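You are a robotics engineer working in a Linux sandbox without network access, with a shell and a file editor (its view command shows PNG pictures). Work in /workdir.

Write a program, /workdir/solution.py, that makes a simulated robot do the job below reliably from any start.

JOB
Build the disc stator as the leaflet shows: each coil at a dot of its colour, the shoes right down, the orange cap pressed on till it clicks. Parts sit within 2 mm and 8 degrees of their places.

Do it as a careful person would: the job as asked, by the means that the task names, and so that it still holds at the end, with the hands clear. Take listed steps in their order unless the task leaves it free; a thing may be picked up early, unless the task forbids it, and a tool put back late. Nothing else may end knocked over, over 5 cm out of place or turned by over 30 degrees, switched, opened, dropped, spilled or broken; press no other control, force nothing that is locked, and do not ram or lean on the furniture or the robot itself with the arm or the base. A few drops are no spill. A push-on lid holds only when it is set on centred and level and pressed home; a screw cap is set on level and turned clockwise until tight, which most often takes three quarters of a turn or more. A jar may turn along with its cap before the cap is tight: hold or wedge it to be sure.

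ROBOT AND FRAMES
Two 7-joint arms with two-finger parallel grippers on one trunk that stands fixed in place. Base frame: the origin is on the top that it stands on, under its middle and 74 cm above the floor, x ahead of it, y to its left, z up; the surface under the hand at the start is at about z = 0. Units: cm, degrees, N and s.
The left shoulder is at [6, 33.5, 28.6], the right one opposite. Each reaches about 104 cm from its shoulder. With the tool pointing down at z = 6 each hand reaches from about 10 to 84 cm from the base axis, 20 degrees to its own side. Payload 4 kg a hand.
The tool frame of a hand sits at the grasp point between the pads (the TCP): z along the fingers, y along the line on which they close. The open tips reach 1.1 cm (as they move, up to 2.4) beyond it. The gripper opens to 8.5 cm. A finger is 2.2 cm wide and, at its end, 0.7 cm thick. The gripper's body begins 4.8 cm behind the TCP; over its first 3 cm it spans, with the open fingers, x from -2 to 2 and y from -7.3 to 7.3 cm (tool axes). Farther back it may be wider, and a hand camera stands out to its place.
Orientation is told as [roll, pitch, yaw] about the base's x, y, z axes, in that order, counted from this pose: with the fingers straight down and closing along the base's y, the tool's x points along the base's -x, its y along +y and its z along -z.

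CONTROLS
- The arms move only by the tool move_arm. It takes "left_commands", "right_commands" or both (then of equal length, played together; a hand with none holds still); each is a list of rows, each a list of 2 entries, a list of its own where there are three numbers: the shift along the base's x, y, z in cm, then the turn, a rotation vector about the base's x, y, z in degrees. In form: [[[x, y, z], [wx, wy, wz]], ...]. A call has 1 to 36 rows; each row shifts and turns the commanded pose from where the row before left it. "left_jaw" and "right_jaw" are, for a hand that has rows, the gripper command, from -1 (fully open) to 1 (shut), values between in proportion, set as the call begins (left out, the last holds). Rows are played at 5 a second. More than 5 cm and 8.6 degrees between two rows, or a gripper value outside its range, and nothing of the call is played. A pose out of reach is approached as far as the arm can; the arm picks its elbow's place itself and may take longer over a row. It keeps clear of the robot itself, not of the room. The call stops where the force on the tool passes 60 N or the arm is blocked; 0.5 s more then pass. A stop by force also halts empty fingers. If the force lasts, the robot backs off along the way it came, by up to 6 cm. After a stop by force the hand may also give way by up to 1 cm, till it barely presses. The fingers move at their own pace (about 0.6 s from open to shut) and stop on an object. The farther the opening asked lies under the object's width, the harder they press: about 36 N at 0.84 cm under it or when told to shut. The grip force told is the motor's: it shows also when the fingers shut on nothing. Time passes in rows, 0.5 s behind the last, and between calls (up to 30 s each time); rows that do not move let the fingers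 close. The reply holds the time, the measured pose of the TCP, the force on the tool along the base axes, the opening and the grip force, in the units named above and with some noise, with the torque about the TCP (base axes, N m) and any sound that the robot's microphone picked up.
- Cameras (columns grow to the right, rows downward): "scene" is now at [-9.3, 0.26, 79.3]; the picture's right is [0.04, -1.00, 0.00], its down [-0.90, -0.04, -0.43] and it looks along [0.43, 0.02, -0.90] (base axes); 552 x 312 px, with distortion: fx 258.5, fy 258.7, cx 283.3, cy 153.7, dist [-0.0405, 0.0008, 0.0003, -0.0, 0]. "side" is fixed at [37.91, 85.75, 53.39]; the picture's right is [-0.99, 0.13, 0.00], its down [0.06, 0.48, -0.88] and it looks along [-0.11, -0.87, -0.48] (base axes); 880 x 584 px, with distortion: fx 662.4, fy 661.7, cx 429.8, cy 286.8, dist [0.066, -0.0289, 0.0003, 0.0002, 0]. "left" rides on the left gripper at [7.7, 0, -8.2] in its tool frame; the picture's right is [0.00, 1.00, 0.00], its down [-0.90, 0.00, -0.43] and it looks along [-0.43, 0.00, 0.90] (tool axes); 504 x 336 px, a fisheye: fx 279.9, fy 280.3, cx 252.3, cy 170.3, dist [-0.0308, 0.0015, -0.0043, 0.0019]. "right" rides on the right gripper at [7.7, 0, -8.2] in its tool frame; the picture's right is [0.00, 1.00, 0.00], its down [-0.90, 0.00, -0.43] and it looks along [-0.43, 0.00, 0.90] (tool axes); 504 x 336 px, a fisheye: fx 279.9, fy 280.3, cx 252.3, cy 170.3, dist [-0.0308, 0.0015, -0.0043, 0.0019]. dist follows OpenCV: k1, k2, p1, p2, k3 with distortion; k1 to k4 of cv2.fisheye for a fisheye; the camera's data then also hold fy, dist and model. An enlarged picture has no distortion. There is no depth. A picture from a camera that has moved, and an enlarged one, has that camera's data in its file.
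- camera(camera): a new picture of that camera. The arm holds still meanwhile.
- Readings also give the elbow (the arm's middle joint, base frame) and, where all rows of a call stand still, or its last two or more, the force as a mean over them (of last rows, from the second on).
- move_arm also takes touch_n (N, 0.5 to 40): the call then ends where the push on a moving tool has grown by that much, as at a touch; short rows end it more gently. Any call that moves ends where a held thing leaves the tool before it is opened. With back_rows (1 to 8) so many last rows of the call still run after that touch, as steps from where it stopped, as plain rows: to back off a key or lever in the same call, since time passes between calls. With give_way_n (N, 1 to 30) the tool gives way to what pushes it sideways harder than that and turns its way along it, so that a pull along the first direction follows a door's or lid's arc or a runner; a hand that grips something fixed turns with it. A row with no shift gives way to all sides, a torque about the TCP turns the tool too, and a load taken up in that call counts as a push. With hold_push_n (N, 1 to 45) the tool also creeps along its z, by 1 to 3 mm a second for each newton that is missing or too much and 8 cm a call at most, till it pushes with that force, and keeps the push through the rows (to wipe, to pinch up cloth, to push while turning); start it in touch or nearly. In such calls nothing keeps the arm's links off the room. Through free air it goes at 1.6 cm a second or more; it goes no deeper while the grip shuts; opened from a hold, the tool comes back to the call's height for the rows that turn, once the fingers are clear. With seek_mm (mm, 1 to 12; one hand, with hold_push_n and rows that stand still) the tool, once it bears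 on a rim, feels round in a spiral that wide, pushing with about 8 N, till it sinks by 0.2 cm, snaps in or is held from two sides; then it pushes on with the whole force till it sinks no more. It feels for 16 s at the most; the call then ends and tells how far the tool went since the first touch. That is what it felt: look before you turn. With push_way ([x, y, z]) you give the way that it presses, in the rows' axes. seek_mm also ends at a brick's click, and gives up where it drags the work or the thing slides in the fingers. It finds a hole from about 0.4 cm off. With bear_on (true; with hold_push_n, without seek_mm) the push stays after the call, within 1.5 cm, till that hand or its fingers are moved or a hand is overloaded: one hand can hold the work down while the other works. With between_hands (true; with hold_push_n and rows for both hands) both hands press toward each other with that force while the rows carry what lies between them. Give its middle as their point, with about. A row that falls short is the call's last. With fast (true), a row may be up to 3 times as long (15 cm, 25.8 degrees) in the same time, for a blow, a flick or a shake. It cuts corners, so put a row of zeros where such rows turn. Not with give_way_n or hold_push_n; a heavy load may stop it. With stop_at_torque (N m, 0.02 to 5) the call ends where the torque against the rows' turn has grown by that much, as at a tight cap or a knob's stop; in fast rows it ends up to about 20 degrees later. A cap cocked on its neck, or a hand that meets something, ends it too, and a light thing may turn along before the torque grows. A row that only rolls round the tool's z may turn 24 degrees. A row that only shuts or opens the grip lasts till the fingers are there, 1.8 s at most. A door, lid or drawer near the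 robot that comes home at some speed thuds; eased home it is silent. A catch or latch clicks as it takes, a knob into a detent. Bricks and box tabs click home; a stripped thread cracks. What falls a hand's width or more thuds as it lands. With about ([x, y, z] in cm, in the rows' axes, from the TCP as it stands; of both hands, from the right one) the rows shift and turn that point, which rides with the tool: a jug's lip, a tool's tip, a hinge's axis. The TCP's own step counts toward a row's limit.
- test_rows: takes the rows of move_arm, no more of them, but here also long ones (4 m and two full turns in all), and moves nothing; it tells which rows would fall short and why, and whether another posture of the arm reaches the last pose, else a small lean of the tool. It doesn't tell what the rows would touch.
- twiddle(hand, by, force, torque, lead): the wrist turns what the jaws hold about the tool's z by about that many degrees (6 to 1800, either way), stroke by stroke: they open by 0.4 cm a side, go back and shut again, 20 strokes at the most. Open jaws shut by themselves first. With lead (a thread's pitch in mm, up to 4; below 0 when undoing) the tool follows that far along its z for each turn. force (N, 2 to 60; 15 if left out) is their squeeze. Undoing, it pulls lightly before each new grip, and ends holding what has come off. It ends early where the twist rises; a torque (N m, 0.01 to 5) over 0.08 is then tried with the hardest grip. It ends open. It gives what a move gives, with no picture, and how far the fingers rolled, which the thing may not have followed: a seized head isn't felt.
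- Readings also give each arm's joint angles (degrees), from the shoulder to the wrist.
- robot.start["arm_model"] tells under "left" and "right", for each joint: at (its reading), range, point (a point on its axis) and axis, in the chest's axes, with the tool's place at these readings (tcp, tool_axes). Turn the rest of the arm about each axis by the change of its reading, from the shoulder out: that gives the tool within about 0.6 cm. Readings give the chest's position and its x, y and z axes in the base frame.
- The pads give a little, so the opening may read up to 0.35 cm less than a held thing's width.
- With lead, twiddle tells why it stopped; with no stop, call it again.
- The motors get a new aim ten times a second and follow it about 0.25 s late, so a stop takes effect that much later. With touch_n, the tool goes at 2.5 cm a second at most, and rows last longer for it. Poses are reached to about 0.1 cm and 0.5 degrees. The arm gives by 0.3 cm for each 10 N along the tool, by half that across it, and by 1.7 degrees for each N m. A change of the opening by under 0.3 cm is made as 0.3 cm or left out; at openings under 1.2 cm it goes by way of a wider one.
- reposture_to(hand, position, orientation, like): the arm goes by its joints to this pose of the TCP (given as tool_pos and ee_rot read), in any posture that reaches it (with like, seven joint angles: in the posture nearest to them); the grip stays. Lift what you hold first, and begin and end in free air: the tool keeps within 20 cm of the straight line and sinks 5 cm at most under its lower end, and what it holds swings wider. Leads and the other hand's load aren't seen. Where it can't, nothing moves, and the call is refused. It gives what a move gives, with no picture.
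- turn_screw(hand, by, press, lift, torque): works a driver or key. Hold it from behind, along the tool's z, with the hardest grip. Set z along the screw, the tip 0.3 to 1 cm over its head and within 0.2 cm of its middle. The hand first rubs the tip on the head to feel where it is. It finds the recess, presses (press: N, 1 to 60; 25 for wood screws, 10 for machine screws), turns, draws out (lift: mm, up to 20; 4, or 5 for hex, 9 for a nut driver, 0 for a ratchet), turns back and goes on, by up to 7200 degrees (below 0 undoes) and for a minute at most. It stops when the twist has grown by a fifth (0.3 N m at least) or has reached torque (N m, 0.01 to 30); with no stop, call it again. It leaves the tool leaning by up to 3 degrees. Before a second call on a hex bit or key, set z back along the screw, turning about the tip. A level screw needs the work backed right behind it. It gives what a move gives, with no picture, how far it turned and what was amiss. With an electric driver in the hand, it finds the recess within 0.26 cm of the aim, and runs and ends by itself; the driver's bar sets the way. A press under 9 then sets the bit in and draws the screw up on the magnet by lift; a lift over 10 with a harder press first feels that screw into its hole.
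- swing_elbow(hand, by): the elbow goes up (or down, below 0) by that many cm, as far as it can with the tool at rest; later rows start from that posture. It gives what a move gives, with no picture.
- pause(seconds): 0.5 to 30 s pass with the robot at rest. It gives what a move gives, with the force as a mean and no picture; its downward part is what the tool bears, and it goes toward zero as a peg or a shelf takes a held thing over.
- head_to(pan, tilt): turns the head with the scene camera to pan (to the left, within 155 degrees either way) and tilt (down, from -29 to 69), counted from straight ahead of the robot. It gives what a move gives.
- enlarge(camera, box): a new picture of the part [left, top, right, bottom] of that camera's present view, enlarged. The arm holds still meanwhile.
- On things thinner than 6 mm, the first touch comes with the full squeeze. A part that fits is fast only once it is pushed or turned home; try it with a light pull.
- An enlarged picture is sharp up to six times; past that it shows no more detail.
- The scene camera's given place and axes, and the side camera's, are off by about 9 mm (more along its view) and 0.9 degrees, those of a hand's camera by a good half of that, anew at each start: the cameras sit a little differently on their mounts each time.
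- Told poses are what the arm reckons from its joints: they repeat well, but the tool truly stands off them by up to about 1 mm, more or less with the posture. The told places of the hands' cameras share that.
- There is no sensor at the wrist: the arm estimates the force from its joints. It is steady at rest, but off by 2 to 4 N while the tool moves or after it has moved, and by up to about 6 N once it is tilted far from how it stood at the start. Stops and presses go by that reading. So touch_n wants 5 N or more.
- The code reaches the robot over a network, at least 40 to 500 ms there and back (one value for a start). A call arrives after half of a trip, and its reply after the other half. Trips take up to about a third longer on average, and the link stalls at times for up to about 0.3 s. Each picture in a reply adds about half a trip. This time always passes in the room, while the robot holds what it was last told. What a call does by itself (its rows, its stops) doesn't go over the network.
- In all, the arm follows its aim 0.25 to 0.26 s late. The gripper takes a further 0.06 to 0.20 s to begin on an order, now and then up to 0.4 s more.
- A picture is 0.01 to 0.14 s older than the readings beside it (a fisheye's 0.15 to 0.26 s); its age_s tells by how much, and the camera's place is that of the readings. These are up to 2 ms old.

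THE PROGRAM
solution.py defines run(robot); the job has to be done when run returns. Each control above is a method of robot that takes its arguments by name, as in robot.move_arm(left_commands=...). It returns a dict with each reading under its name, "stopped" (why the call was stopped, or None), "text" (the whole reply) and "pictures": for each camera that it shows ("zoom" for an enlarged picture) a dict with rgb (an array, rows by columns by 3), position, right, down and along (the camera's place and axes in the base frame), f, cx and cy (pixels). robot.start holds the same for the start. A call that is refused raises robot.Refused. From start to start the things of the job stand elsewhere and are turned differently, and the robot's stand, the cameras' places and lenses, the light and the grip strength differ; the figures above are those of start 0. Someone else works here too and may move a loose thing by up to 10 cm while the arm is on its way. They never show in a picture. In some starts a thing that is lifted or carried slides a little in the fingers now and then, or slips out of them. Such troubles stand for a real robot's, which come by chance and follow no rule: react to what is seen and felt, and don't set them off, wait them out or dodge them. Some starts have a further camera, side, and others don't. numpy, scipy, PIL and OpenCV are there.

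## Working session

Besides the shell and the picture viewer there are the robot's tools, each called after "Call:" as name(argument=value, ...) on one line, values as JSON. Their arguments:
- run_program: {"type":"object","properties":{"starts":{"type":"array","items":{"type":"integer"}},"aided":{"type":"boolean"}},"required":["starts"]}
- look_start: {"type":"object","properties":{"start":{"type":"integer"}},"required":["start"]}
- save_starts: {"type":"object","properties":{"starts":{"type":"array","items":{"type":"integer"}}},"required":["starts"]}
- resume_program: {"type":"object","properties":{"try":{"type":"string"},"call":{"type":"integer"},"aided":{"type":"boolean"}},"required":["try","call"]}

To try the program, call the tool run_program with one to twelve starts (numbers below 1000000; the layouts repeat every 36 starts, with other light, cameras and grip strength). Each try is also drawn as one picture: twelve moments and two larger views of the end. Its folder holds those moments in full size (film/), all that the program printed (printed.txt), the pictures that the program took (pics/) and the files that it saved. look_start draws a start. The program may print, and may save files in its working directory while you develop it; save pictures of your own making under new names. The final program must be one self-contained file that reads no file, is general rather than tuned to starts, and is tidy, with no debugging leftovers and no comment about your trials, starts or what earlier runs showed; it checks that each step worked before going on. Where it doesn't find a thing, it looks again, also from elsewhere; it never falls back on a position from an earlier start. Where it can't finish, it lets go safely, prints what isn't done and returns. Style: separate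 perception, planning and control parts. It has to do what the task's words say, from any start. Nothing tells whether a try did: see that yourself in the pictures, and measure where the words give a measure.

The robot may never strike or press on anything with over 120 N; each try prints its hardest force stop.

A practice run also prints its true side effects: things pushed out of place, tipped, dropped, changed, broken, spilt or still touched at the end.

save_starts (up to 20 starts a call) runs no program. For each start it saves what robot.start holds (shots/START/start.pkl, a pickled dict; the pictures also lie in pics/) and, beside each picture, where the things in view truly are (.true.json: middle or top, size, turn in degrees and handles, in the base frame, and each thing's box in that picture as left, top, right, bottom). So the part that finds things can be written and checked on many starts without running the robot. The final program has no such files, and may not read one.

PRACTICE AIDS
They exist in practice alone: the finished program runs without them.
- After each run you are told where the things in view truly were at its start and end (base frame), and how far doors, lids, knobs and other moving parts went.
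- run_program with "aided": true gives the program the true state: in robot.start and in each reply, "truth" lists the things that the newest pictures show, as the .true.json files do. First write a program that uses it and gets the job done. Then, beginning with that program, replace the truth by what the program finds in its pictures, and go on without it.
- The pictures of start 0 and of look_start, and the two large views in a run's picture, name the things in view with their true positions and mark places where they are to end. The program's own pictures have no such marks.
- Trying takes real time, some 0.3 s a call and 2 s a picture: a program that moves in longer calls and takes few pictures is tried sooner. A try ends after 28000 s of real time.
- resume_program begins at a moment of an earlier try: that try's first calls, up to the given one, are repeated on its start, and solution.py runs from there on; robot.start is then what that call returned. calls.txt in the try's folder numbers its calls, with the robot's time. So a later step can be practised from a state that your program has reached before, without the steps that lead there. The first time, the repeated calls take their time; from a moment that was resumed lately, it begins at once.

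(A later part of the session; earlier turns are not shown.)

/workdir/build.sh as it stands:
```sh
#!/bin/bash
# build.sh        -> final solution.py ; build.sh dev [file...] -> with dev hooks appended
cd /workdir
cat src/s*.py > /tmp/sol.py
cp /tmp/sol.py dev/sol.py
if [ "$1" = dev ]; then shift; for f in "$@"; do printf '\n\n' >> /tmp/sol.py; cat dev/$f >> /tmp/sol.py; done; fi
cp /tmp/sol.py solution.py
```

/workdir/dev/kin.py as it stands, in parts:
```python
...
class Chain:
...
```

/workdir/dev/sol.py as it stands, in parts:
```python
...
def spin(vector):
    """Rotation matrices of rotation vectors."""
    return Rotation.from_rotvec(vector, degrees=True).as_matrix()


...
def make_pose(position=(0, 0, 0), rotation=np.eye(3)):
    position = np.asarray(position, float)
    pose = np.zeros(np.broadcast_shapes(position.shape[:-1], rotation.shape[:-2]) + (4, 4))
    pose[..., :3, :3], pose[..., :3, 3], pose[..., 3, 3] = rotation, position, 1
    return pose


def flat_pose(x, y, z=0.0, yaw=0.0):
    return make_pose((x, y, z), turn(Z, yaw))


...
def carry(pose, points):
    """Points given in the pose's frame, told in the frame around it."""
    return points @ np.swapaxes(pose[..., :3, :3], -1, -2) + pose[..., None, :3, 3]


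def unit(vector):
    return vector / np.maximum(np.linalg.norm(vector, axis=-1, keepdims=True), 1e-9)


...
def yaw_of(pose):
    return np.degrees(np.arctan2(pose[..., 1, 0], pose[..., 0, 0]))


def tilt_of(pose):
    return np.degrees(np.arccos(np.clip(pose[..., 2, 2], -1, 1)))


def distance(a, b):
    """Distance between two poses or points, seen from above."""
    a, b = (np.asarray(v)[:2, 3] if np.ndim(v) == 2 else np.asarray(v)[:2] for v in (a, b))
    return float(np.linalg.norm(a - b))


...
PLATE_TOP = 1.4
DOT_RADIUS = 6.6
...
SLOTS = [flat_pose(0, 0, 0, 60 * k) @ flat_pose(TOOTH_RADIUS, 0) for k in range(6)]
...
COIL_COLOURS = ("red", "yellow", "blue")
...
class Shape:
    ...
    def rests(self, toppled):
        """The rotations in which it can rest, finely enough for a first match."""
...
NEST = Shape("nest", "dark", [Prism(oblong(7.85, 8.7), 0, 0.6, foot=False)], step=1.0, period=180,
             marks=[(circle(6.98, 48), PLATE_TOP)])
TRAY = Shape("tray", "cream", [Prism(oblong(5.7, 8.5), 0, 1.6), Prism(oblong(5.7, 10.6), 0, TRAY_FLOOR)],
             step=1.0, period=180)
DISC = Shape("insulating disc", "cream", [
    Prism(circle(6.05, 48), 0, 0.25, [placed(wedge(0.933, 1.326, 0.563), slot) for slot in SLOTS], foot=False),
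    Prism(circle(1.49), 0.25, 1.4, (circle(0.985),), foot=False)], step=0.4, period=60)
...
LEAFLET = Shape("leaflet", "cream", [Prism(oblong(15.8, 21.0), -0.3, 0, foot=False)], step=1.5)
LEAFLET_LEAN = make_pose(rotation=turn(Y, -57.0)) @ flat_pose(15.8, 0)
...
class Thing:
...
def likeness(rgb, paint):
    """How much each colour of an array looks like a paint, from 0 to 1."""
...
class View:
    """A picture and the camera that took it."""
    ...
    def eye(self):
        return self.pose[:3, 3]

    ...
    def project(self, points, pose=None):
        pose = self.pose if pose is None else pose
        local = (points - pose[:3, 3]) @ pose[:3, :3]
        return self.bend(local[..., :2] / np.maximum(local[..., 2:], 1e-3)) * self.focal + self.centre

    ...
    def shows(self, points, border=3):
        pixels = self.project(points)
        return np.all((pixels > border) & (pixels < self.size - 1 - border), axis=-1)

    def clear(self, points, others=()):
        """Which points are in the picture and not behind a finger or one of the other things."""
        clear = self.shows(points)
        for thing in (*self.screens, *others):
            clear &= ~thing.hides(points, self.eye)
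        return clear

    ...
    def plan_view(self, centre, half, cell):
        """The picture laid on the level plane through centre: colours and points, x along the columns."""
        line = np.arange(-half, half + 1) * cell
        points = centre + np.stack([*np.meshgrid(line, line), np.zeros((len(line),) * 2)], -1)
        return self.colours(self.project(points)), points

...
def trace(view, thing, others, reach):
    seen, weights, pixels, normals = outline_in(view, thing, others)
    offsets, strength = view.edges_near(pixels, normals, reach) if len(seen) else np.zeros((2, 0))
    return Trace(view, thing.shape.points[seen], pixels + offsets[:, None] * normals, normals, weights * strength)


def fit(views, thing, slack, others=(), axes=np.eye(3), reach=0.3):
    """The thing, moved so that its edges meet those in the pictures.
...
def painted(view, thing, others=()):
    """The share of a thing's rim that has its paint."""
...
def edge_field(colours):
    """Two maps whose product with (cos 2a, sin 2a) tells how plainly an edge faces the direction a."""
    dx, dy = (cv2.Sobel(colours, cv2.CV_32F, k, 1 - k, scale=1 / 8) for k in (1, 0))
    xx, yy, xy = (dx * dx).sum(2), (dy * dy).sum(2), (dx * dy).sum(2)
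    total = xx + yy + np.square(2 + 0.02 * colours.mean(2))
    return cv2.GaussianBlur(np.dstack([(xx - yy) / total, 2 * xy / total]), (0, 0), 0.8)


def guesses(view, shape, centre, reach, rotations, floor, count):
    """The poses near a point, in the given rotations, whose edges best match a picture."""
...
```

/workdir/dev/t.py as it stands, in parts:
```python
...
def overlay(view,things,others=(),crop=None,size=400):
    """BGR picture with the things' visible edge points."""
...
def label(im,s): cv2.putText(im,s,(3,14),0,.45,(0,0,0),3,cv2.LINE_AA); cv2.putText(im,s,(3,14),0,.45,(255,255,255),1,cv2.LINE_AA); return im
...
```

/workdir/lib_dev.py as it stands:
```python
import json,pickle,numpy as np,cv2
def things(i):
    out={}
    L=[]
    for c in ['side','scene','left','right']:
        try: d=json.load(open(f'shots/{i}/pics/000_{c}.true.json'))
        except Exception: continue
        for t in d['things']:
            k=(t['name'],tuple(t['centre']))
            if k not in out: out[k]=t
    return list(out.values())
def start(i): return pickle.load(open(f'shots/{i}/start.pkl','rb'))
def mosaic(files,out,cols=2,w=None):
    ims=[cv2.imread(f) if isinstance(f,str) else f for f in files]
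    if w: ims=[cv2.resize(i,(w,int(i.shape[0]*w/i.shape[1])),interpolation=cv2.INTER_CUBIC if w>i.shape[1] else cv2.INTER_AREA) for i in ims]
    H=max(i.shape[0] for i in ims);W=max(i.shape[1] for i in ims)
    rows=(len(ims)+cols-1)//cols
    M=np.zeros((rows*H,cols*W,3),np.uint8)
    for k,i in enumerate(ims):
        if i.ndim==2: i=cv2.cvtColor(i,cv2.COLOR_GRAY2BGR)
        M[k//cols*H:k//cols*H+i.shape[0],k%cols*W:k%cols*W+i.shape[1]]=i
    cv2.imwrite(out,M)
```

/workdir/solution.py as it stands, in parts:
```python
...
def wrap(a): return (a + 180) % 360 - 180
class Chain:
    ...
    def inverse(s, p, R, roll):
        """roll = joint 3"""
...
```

View /tmp/m1.png

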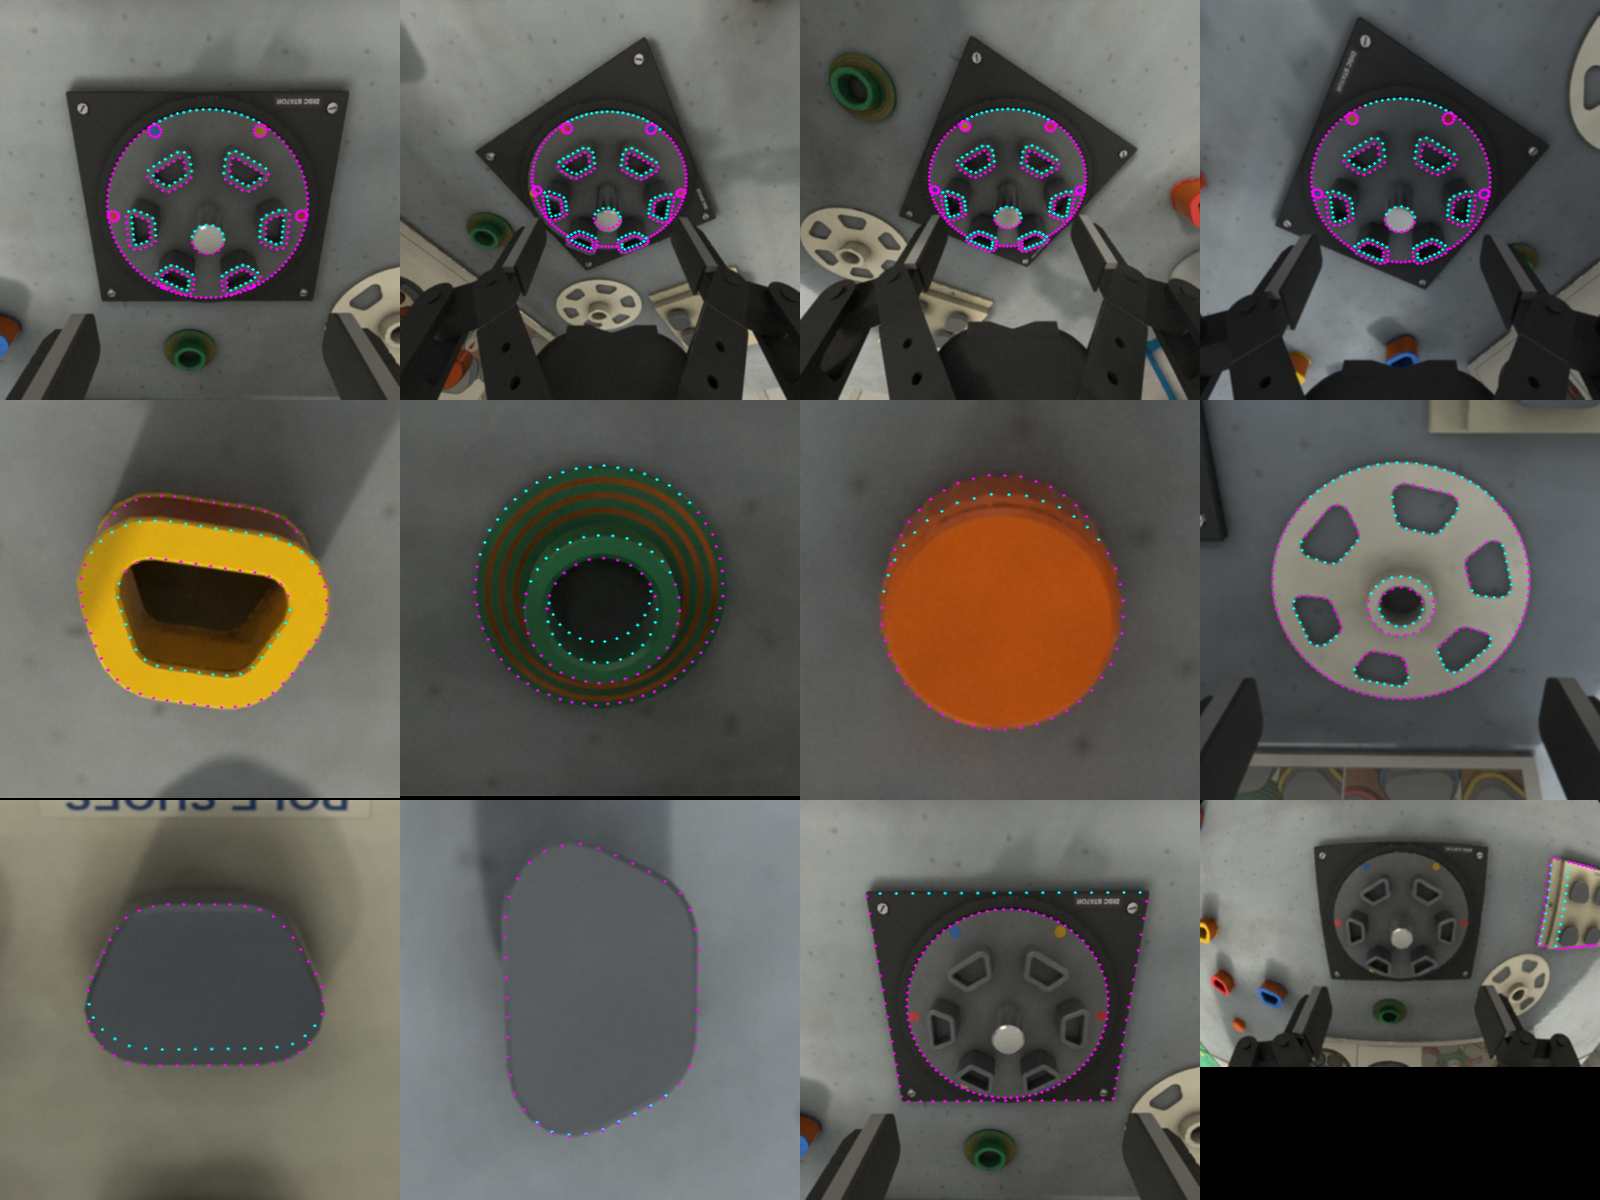

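```bash
cd /workdir
cat > src/s3_finding.py <<'E'
# =============================================================================
# Perception: finding things
# =============================================================================

RESTING = (1.0, 1.0, 0.1, 1.5, 1.5, 10.0)       # slack of a thing on a known floor
LOOSE = (1.0, 1.0, 0.6, 6.0, 6.0, 10.0)         # slack where the floor is not sure


def matches(view, shape, centre, reach, others=(), floors=(0.0,), toppled=False):
    """Ways in which a thing of this shape may lie near a point, the best first."""
    rotations = shape.rests(toppled)
    upright = rotations[:, 2, 2] > 0.99
    found = []
    for floor, group in itertools.product(floors, (upright, ~upright)):
        for pose in guesses(view, shape, centre, reach, rotations[group], floor, 3) if group.any() else ():
            thing = Thing(shape, pose)
            if painted(view, thing, others) > 0.2:
                slack = RESTING if tilt_of(pose) < 5 else (*RESTING[:3], 5, 5, 10)
                found.append(fit([view], thing, slack, others, reach=0.15 * shape.radius ** 0.8))
    for thing in found:
        thing.score *= min(1.0, painted(view, thing, others) / 0.5) * (1 if tilt_of(thing.pose) < 10 else 0.9)
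    return sorted(found, key=lambda thing: -thing.score)


def standout(colours, paint):
    """A map that is high where a paint is."""
    brightness = np.log(colours.mean(2) + 5)
    if paint == "dark":
        return -brightness
    if paint == "cream":
        return 0.5 * brightness + 2 * np.log((colours[..., 0] + 5) / (colours[..., 2] + 5))
    return likeness(colours, paint)


def blobs(view, shape, centre, radius, others, count):
    """The likeliest places of a shape within radius of a point, by its paint and size alone."""
    cell = shape.radius / 6
    colours, points = view.plan_view(np.array([*centre[:2], 0.7 * shape.height]), int(radius / cell) + 8, cell)
    signal = standout(colours, shape.paint).astype(np.float32)
    contrast = cv2.GaussianBlur(signal, (0, 0), 2.8) - cv2.GaussianBlur(signal, (0, 0), 6)
    peak = (contrast >= cv2.dilate(contrast, np.ones((7, 7)))) & (contrast > 0.025)
    places = points[peak][np.argsort(-contrast[peak])]
    places = places[np.linalg.norm(places[:, :2] - centre[:2], axis=1) < radius]
    return places[view.clear(places, others)][:count]


def distinct(things):
    """The things that do not overlap a better one, the best first."""
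    kept = []
    for thing in sorted(things, key=lambda thing: -thing.score):
        if all(distance(thing.middle, other.middle) > 0.8 * (thing.shape.half.min() + other.shape.half.min())
               for other in kept):
            kept.append(thing)
    return kept


def sightings(view, shape, centre, radius, others=(), count=5, **how):
    """The things of a shape that a picture shows within radius of a point."""
    found = [matches(view, shape, place, 0.6 * shape.radius, others, **how)[:1]
             for place in blobs(view, shape, centre, radius, others, count)]
    return distinct(sum(found, []))


def find_leaflet(view, nest):
    """The leaflet, which stands near the nest and faces it."""
    poses = np.array([flat_pose(*nest.pose[:2, 3], 0, yaw) @ flat_pose(away, aside) @ LEAFLET_LEAN
                      for yaw in range(0, 360, 3) for away in np.arange(12, 34, 1.5)
                      for aside in np.arange(-12, 13, 1.5)])
    points = carry(poses, LEAFLET.points)
    pixels = view.project(points)
    way = unit(view.project(carry(poses, LEAFLET.points + 0.01 * LEAFLET.tangents)) - pixels)
    columns, rows = np.clip(np.rint(pixels), 0, view.size - 1).astype(int).transpose(2, 0, 1)
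    field = cv2.GaussianBlur(edge_field(view.rgb), (0, 0), 1.2)[rows, columns]
    facing = field[..., 0] * (way[..., 1] ** 2 - way[..., 0] ** 2) - 2 * field[..., 1] * way[..., 0] * way[..., 1]
    scores = (facing * view.shows(points)).mean(1)
    found = [fit([view], Thing(LEAFLET, pose), (3, 3, 0.3, 0.7, 0.7, 5), reach=1.5)
             for pose in poses[np.argsort(-scores)[:15]]]
    return max(found, key=lambda thing: thing.score)


def dot_colours(views, yoke):
    """The colour of each tooth's dot; there are two of each."""
    dots = carry(yoke.pose, np.array([DOT_RADIUS * slot[:3, 0] + (PLATE_TOP + 0.01) * Z for slot in SLOTS]))
    votes = {colour: sum(likeness(view.colours(view.project(dots)), colour) * view.clear(dots, [yoke])
                         for view in views) for colour in COIL_COLOURS}
    return max(set(itertools.permutations(COIL_COLOURS * 2)),
               key=lambda order: sum(votes[colour][k] for k, colour in enumerate(order)))


def calibrate(views, yokes):
    """How a hand's camera sits off its told place, in the tool's frame, and the yoke's pose.

    Each view comes with the yoke as it was fitted in that view alone.
    """
    traces = [trace(view, yoke, (), 1.5) for view, yoke in zip(views, yokes)]
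    first = yokes[0].pose
    steps = [round(wrap(yaw_of(yoke.pose) - yaw_of(first)) / 60) * 60 for yoke in yokes]

    def unpack(x):
        return make_pose(x[:3], spin(x[3:6])), flat_pose(x[6], x[7], 0, x[8])

    def misses(x):
        mount, pose = unpack(x)
        rows = [t.misses(pose @ flat_pose(0, 0, 0, step), t.view.tool @ mount @ inverse(t.view.tool) @ t.view.told)
                * np.sqrt(t.weights) for t, step in zip(traces, steps)]
        return np.concatenate([*rows, x[:6]])

    start = [0, 0, 0, 0, 0, 0, *first[:2, 3], yaw_of(first)]
    solution = least_squares(misses, start, loss="soft_l1")
    return *unpack(solution.x), float(np.median(np.abs(solution.fun)))


E
cat > /tmp/v2.py <<'E'
import sys; sys.path.insert(0,'/workdir/dev')
from t import *
ims=[]
pics=[(i,start(i)['pictures']['scene']) for i in range(0,36,2)]+[(s,pickle.load(open(f'runs/008_start{s}/log.pkl','rb'))[0]['pic']) for s in (12,13,26)]
for i,p in pics:
    v=View(p); t0=time.time()
    N=sightings(v,NEST,np.array([40,0.]),50,count=4); n=N[0]
    lf=find_leaflet(v,n)
    Tr=sightings(v,TRAY,n.middle,45,[lf],count=4); D=sightings(v,DISC,n.middle,45,[lf],count=5)
    print(i,'nest',[round(t.score,2) for t in N],'leaf %.2f'%lf.score,'tray',[round(t.score,2) for t in Tr],'disc',[round(t.score,2) for t in D],'%.1f'%(time.time()-t0))
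    ims.append(label(overlay(v,[n,lf]+Tr[:1]+D[:1],size=552),str(i)))
mosaic(ims[-12:],'/tmp/m1.png',3)
E
python3 /tmp/v2.py
```

```text
0 nest [0.9, 0.31, 0.29, 0.11] leaf 0.52 tray [0.51] disc [0.1, 0.05] 4.9
2 nest [0.85, 0.41, 0.24, 0.23] leaf 0.63 tray [0.17] disc [0.0] 4.9
4 nest [0.82, 0.36, 0.27, 0.22] leaf 0.47 tray [0.59, 0.33] disc [0.11, 0.1, 0.08] 5.2
6 nest [0.87, 0.42, 0.33, 0.32] leaf 0.72 tray [0.6] disc [0.27, 0.05, 0.03] 5.1
8 nest [0.87, 0.38, 0.37, 0.19] leaf 0.63 tray [0.52, 0.42, 0.34, 0.21] disc [0.28, 0.17, 0.15, 0.15] 5.5
10 nest [0.89, 0.37, 0.34, 0.16] leaf 0.60 tray [0.62] disc [0.8, 0.06] 4.0
12 nest [0.88, 0.34, 0.27, 0.17] leaf 0.55 tray [0.48] disc [0.08, 0.02, 0.0] 3.7
14 nest [0.89, 0.33, 0.24, 0.15] leaf 0.69 tray [0.23] disc [0.06] 3.8
16 nest [0.9, 0.34, 0.31, 0.18] leaf 0.57 tray [0.43] disc [0.8, 0.05] 4.6
18 nest [0.88, 0.38, 0.35, 0.16] leaf 0.67 tray [0.53] disc [0.81, 0.04] 4.7
20 nest [0.88, 0.38, 0.28, 0.15] leaf 0.64 tray [0.29] disc [0.11] 4.8
22 nest [0.78, 0.27, 0.21, 0.17] leaf 0.51 tray [0.6] disc [0.12] 5.0
24 nest [0.84, 0.37, 0.3, 0.14] leaf 0.52 tray [0.23] disc [] 4.8
26 nest [0.83, 0.24, 0.24, 0.22] leaf 0.45 tray [0.72, 0.59, 0.12, 0.08] disc [0.27, 0.12, 0.09] 4.5
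28 nest [0.88, 0.42, 0.31, 0.16] leaf 0.66 tray [0.35, 0.11] disc [0.17] 4.0
30 nest [0.89, 0.33, 0.2, 0.19] leaf 0.63 tray [0.36] disc [0.79, 0.04] 3.8
32 nest [0.91, 0.35, 0.31, 0.17] leaf 0.76 tray [0.38] disc [] 3.9
34 nest [0.84, 0.37, 0.3, 0.21] leaf 0.71 tray [0.51, 0.04] disc [0.05] 3.8
12 nest [0.87, 0.4, 0.37, 0.23] leaf 0.68 tray [0.54] disc [0.08] 3.7
13 nest [0.88, 0.52, 0.36, 0.31] leaf 0.68 tray [0.48, 0.37, 0.3] disc [0.25, 0.24, 0.11] 3.9
26 nest [0.83, 0.25, 0.23, 0.17] leaf 0.53 tray [0.71, 0.61, 0.12, 0.08] disc [0.24, 0.12, 0.08] 3.8
```

View /tmp/m1.png

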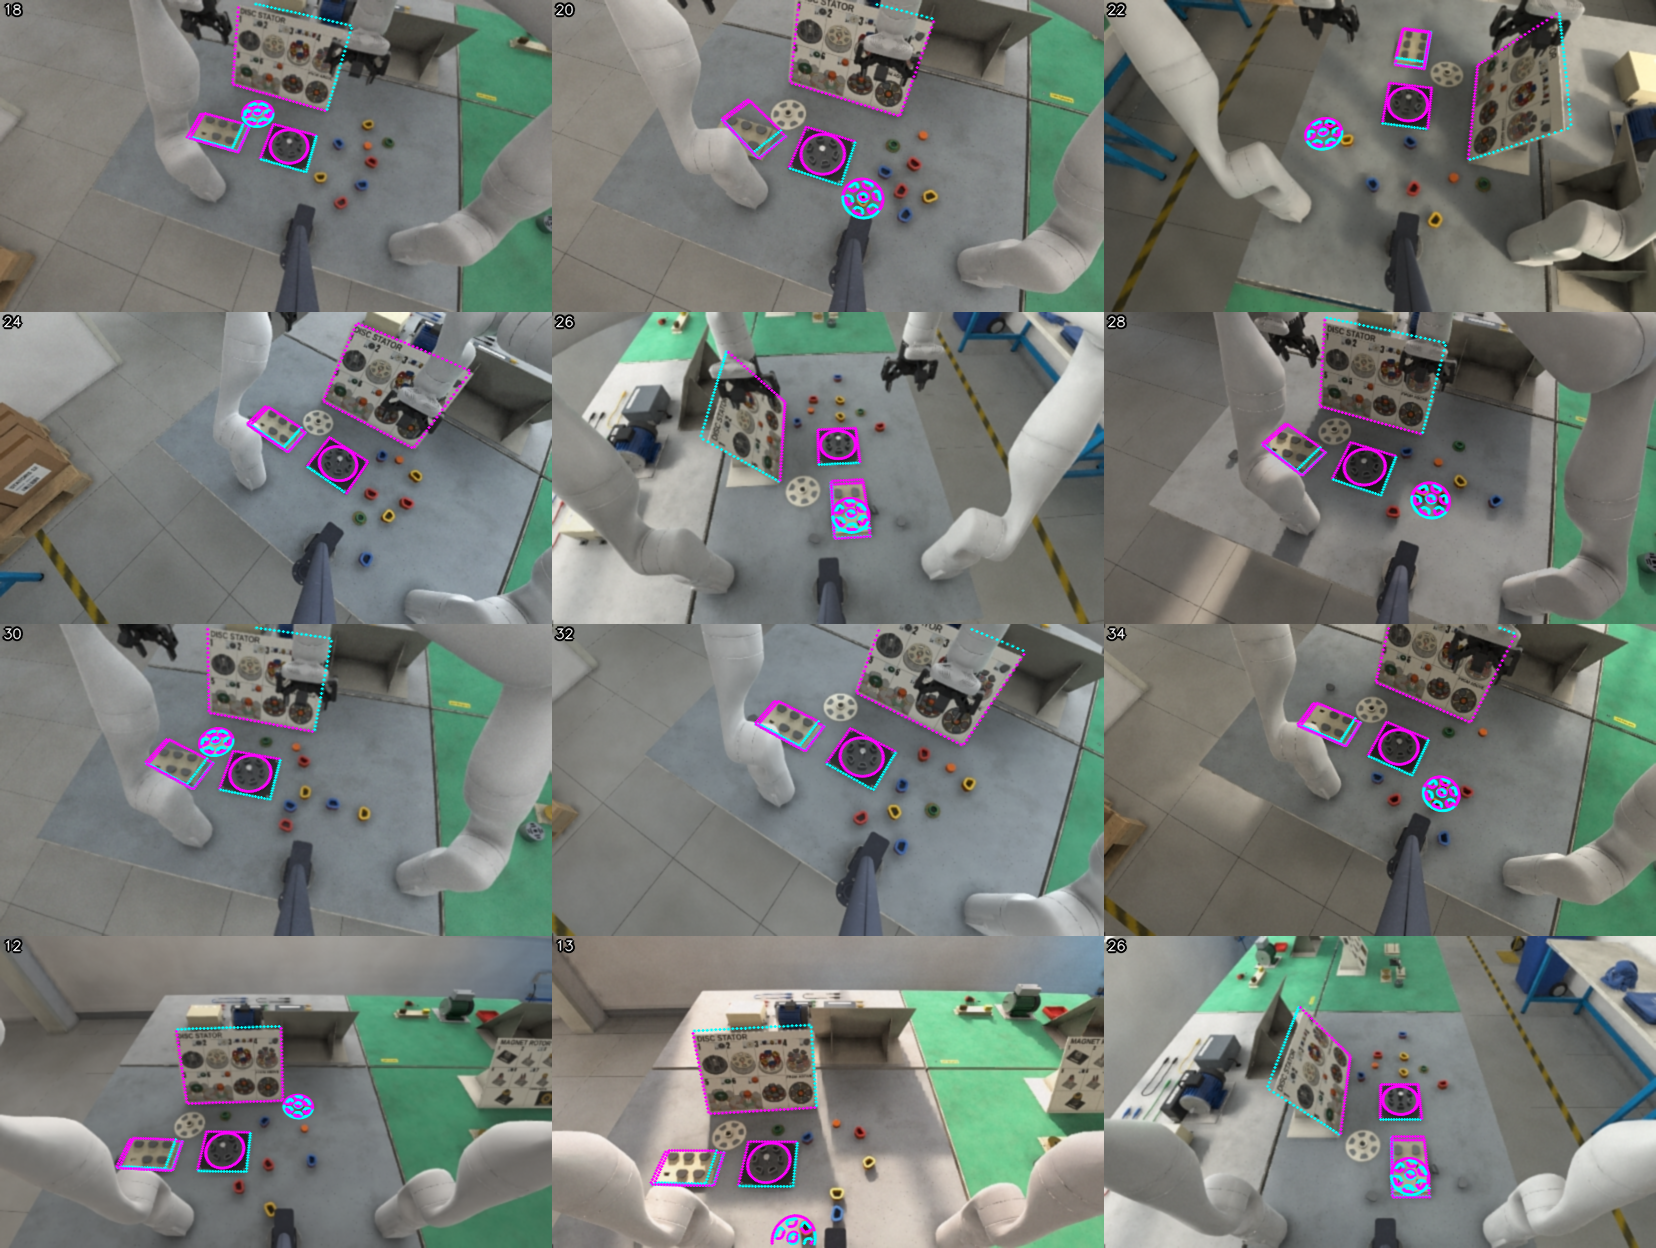

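```bash
cd /workdir; cat > /tmp/v3.py <<'E'
import sys; sys.path.insert(0,'/workdir/dev')
from t import *
ims=[]
for s in (12,13,26):
    L=pickle.load(open(f'runs/008_start{s}/log.pkl','rb'))
    P=np.array([t['centre'] for t in things(s) if t['centre'][2]==1.3 and 'shoe' in t['name']]); print(P.tolist())
    c=(P.min(0)+P.max(0))/2; c[2]=1.6
    for l in L[3:6]:
        v=View(l['pic']); col,pts=v.plan_view(c,200,.07); im=(col*v.shows(pts)[...,None]).astype('u1')[...,::-1].copy()
        for k in range(-14,15,2):
            cv2.line(im,(int(200+k/.07),195),(int(200+k/.07),205),(0,0,255)); cv2.line(im,(195,int(200+k/.07)),(205,int(200+k/.07)),(0,0,255))
        ims.append(label(im,f'{s} {v.eye.round(0)}'))
mosaic(ims,'/tmp/m1.png',3)
E
python3 /tmp/v3.py
```

```text
[[30.6, 55.0, 1.3], [30.6, 49.5, 1.3], [30.6, 44.0, 1.3], [24.6, 49.5, 1.3], [24.6, 44.0, 1.3]]
[[30.6, 55.0, 1.3], [30.6, 49.5, 1.3], [30.6, 44.0, 1.3], [24.6, 49.5, 1.3], [24.6, 44.0, 1.3]]
[[25.5, -4.4, 1.3], [31.0, -4.4, 1.3], [31.0, -10.4, 1.3]]
```

View /tmp/m1.png

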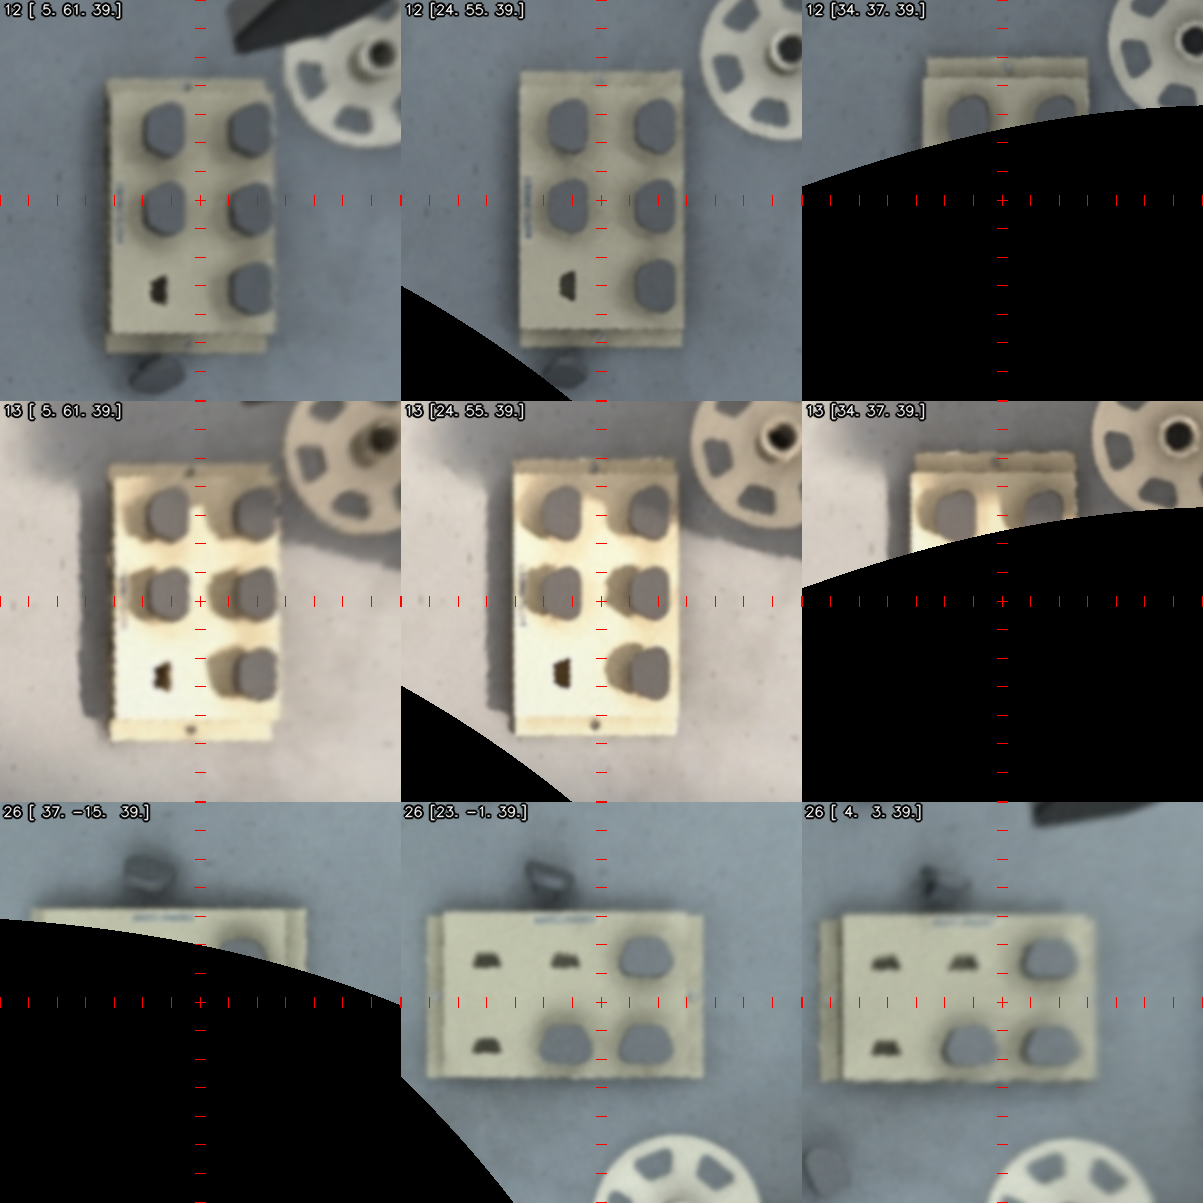

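```bash
cd /workdir; python3 - <<'E'
import pickle,numpy as np
s=pickle.load(open('shots/0/start.pkl','rb'))
for h in('left','right'): print(s['arm_model'][h]['range'])
import sys; sys.path.insert(0,'dev')
from kin import *
c=Chain(s['arm_model']['left'],np.array(s['chest position'])); print(c.axes,c.points.round(1),c.tool,c.sign)
for i in range(0,36,3):
    s=pickle.load(open(f'shots/{i}/start.pkl','rb')); print(i,s['left_tool_pos'],s['left_ee_rot'],s['left_joint angles'],s['right_tool_pos'],s['right_joint angles'],s['head pan, tilt'])
E
cat dev/e5.py; head -c 1500 runs/008_start12/printed.txt; ls runs/008_start12 runs/008_start12/pics | head -30
```

```text
[[-175.0, 175.0], [-126.0, 126.0], [-175.0, 175.0], [2.0, 145.0], [-175.0, 175.0], [-117.0, 117.0], [-175.0, 175.0]]
[[-175.0, 175.0], [-126.0, 126.0], [-175.0, 175.0], [2.0, 145.0], [-175.0, 175.0], [-117.0, 117.0], [-175.0, 175.0]]
[[ 0.  0. -1.]
 [-0.  1.  0.]
 [-0.  0.  1.]
 [-0.  1. -0.]
 [-0.  0.  1.]
 [-0.  1. -0.]
 [-0.  0.  1.]] [[  6.   33.   15.8]
 [  6.   33.5  28.6]
 [  6.   34.2  49.6]
 [  6.   33.5  70.7]
 [  6.   32.9  91.5]
 [  6.   32.9 102.1]
 [  6.   32.9 118.9]
 [  6.   32.9 133.1]] [[-1.  0. -0.]
 [-0. -1.  0.]
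 [-0.  0.  1.]] [-1.  1.  1.  1.  1.  1.  1.]
0 [43.7, 14.17, 29.58] [0.0, 0.0, 0.0] [-4.2, 21.8, -43.8, 88.1, 15.3, 76.3, 138.8] [43.25, -15.62, 32.11] [-6.4, 19.1, -43.6, 86.3, 13.3, 79.8, 142.0] [2.2, 64.3]
3 [45.05, 9.2, 31.04] [0.0, 0.0, 0.0] [17.0, 22.3, -21.5, 79.6, 8.1, 79.6, 141.5] [47.13, -26.98, 31.82] [-37.5, 34.2, -78.9, 85.4, 33.5, 87.6, 139.3] [-25.8, 51.1]
6 [48.51, 24.44, 26.43] [0.0, 0.0, 0.0] [-10.6, 22.3, -31.2, 90.3, 12.0, 70.7, 157.4] [43.19, -16.06, 26.16] [-5.2, 21.0, -40.8, 95.0, 14.7, 69.4, 141.1] [10.6, 68.8]
9 [41.21, 35.34, 29.72] [-0.1, 0.0, -0.1] [117.8, -46.8, 72.0, 102.1, 44.1, 94.3, 131.1] [45.76, -4.94, 25.89] [22.9, 27.9, -19.4, 80.6, 9.3, 73.1, 137.0] [13.9, 67.4]
12 [43.69, 53.83, 34.06] [0.0, 0.1, 0.0] [2.0, 19.0, 44.6, 81.9, -13.2, 84.5, -137.7] [37.15, 5.79, 22.58] [50.4, 29.3, -1.1, 82.6, 0.6, 68.0, 128.6] [11.9, 60.8]
15 [43.13, 15.86, 34.79] [0.1, 0.0, 0.0] [-0.4, 16.3, -34.1, 82.7, 9.2, 83.8, 146.3] [48.49, -24.58, 24.75] [-28.6, 34.0, -64.3, 91.7, 31.5, 74.5, 139.3] [10.0, 53.4]
18 [43.84, 42.15, 29.69] [0.0, 0.0, 0.0] [36.6, 20.2, 69.2, 96.2, -19.4, 77.2, -144.1] [37.61, -1.53, 33.45] [44.5, 18.5, -0.1, 78.9, 0.0, 82.4, 135.3] [16.7, 64.6]
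21 [44.72, 47.69, 28.56] [0.0, 0.0, -0.1] [7.1, 17.5, 37.8, 92.9, -11.1, 73.4, -147.3] [37.32, 4.69, 33.57] [50.2, 24.8, 0.2, 69.3, -0.2, 85.8, 130.0] [23.9, 62.2]
24 [49.46, 56.22, 25.76] [0.0, 0.0, 0.0] [-7.9, 29.1, 33.1, 80.8, -16.0, 74.7, -138.2] [37.55, 2.37, 25.33] [48.3, 24.9, 0.4, 84.5, -0.2, 70.6, 132.1] [39.5, 64.8]
27 [40.19, 22.23, 33.18] [0.0, 0.0, -0.1] [-39.7, 33.0, -93.2, 93.1, 33.0, 89.2, 125.4] [44.2, -12.78, 34.19] [6.5, 19.4, -30.9, 79.4, 9.9, 83.9, 142.9] [-0.8, 62.2]
30 [45.31, 50.13, 32.33] [0.0, 0.0, -0.2] [9.2, 19.6, 47.1, 85.1, -14.5, 81.5, -141.5] [37.17, 6.08, 30.06] [52.2, 26.7, 1.6, 72.7, -0.8, 80.5, 129.4] [13.2, 62.9]
33 [43.09, 16.23, 31.28] [0.0, 0.0, 0.0] [-1.5, 17.1, -34.6, 88.5, 9.9, 77.5, 145.9] [52.13, -24.7, 27.34] [-21.3, 32.7, -53.2, 81.7, 26.2, 78.6, 147.3] [-8.6, 55.2]
def run(robot):
    b=B(robot); s=robot.start; f=open('log.txt','w')
    C={h:Chain(s['arm_model'][h],np.array(s['chest position'])) for h in('left','right')}
    def rp(h,p,R,roll=0):
        q,m=C[h].inverse(np.array([p],float),R[None],roll)
        b.st=robot.reposture_to(hand=h,position=list(map(float,p)),orientation=list(Rot.from_matrix(R@R0).as_euler('xyz',degrees=True)),like=list(q[0]))
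    import builtins
    global print
    print=lambda *a,**k: builtins.print(*a,file=f)
    def polar(h,az,r,z,sp):
        sg=1 if h=='left' else -1; S=C[h].shoulder
        return [S[0]+r*np.cos(np.radians(az)),S[1]+r*np.sin(np.radians(az)),z],Rz(az+sp)@R0
    for h,sg in(('left',1),('right',-1)):
        p,R=b.pose(h); b.go(h,[p[0],p[1],41],step=5)
    for h,sg in(('left',1),('right',-1)):
        q=b.st[h+'_joint angles']
        p,R=polar(h,95*sg,30,41,sg*(180-abs(q[6]))*np.sign(q[6])*(1 if h=='left' else 1))
        rp(h,p,R); print(h,q,b.st[h+'_joint angles'],b.st['time'])
    for pan,tilt in((0,50),(-55,60),(55,60)):
        b.st=robot.head_to(pan=pan,tilt=tilt); b.shot('scene','scene')
    T=truth(robot,'pole shoe'); T=[t for t in T if t['centre'][2]==1.3]
    c=np.mean([t['centre'] for t in T],0)
    h='left' if c[1]>-3 and not(c[0]<40 and c[1]<10) else 'right'
    S=C[h].shoulder; d=c-S; az=np.degrees(np.arctan2(d[1],d[0])); r=np.hypot(d[0],d[1])
    for da in (45,0,-45):
        da*=1 if h=='left' else -1
        rr=min(max(r,26),55)
        sp=90*np.sign(b.st[h+'_joint angles'][6])*(1 if h=='left' else -1)
        a=az+da*min(1,25/rr)
        try: rp(h,*polar(h,a,rr,31,sp)); b.st=robot.pause(seconds=.5); b.shot(h,'hand')
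        except robot.Refused as e: print('refused',e)
    pic=b.log[-1]['pic']
    r=robot.enlarge(camera=h,box=[200,100,300,200]); print(list(r))
    b.log.append(dict(tag='truth',things=b.st['truth']))
    b.save()
runs/008_start12:
calls.txt
film
film.png
log.pkl
log.txt
pics
printed.txt
solution.py

runs/008_start12/pics:
000_left.json
000_left.png
000_right.json
000_right.png
000_scene.json
000_scene.png
000_side.json
000_side.png
008_scene.json
008_scene.png
010_scene.json
010_scene.png
012_scene.json
012_scene.png
015_left.json
015_left.png
019_left.json
019_left.png
023_left.json
```

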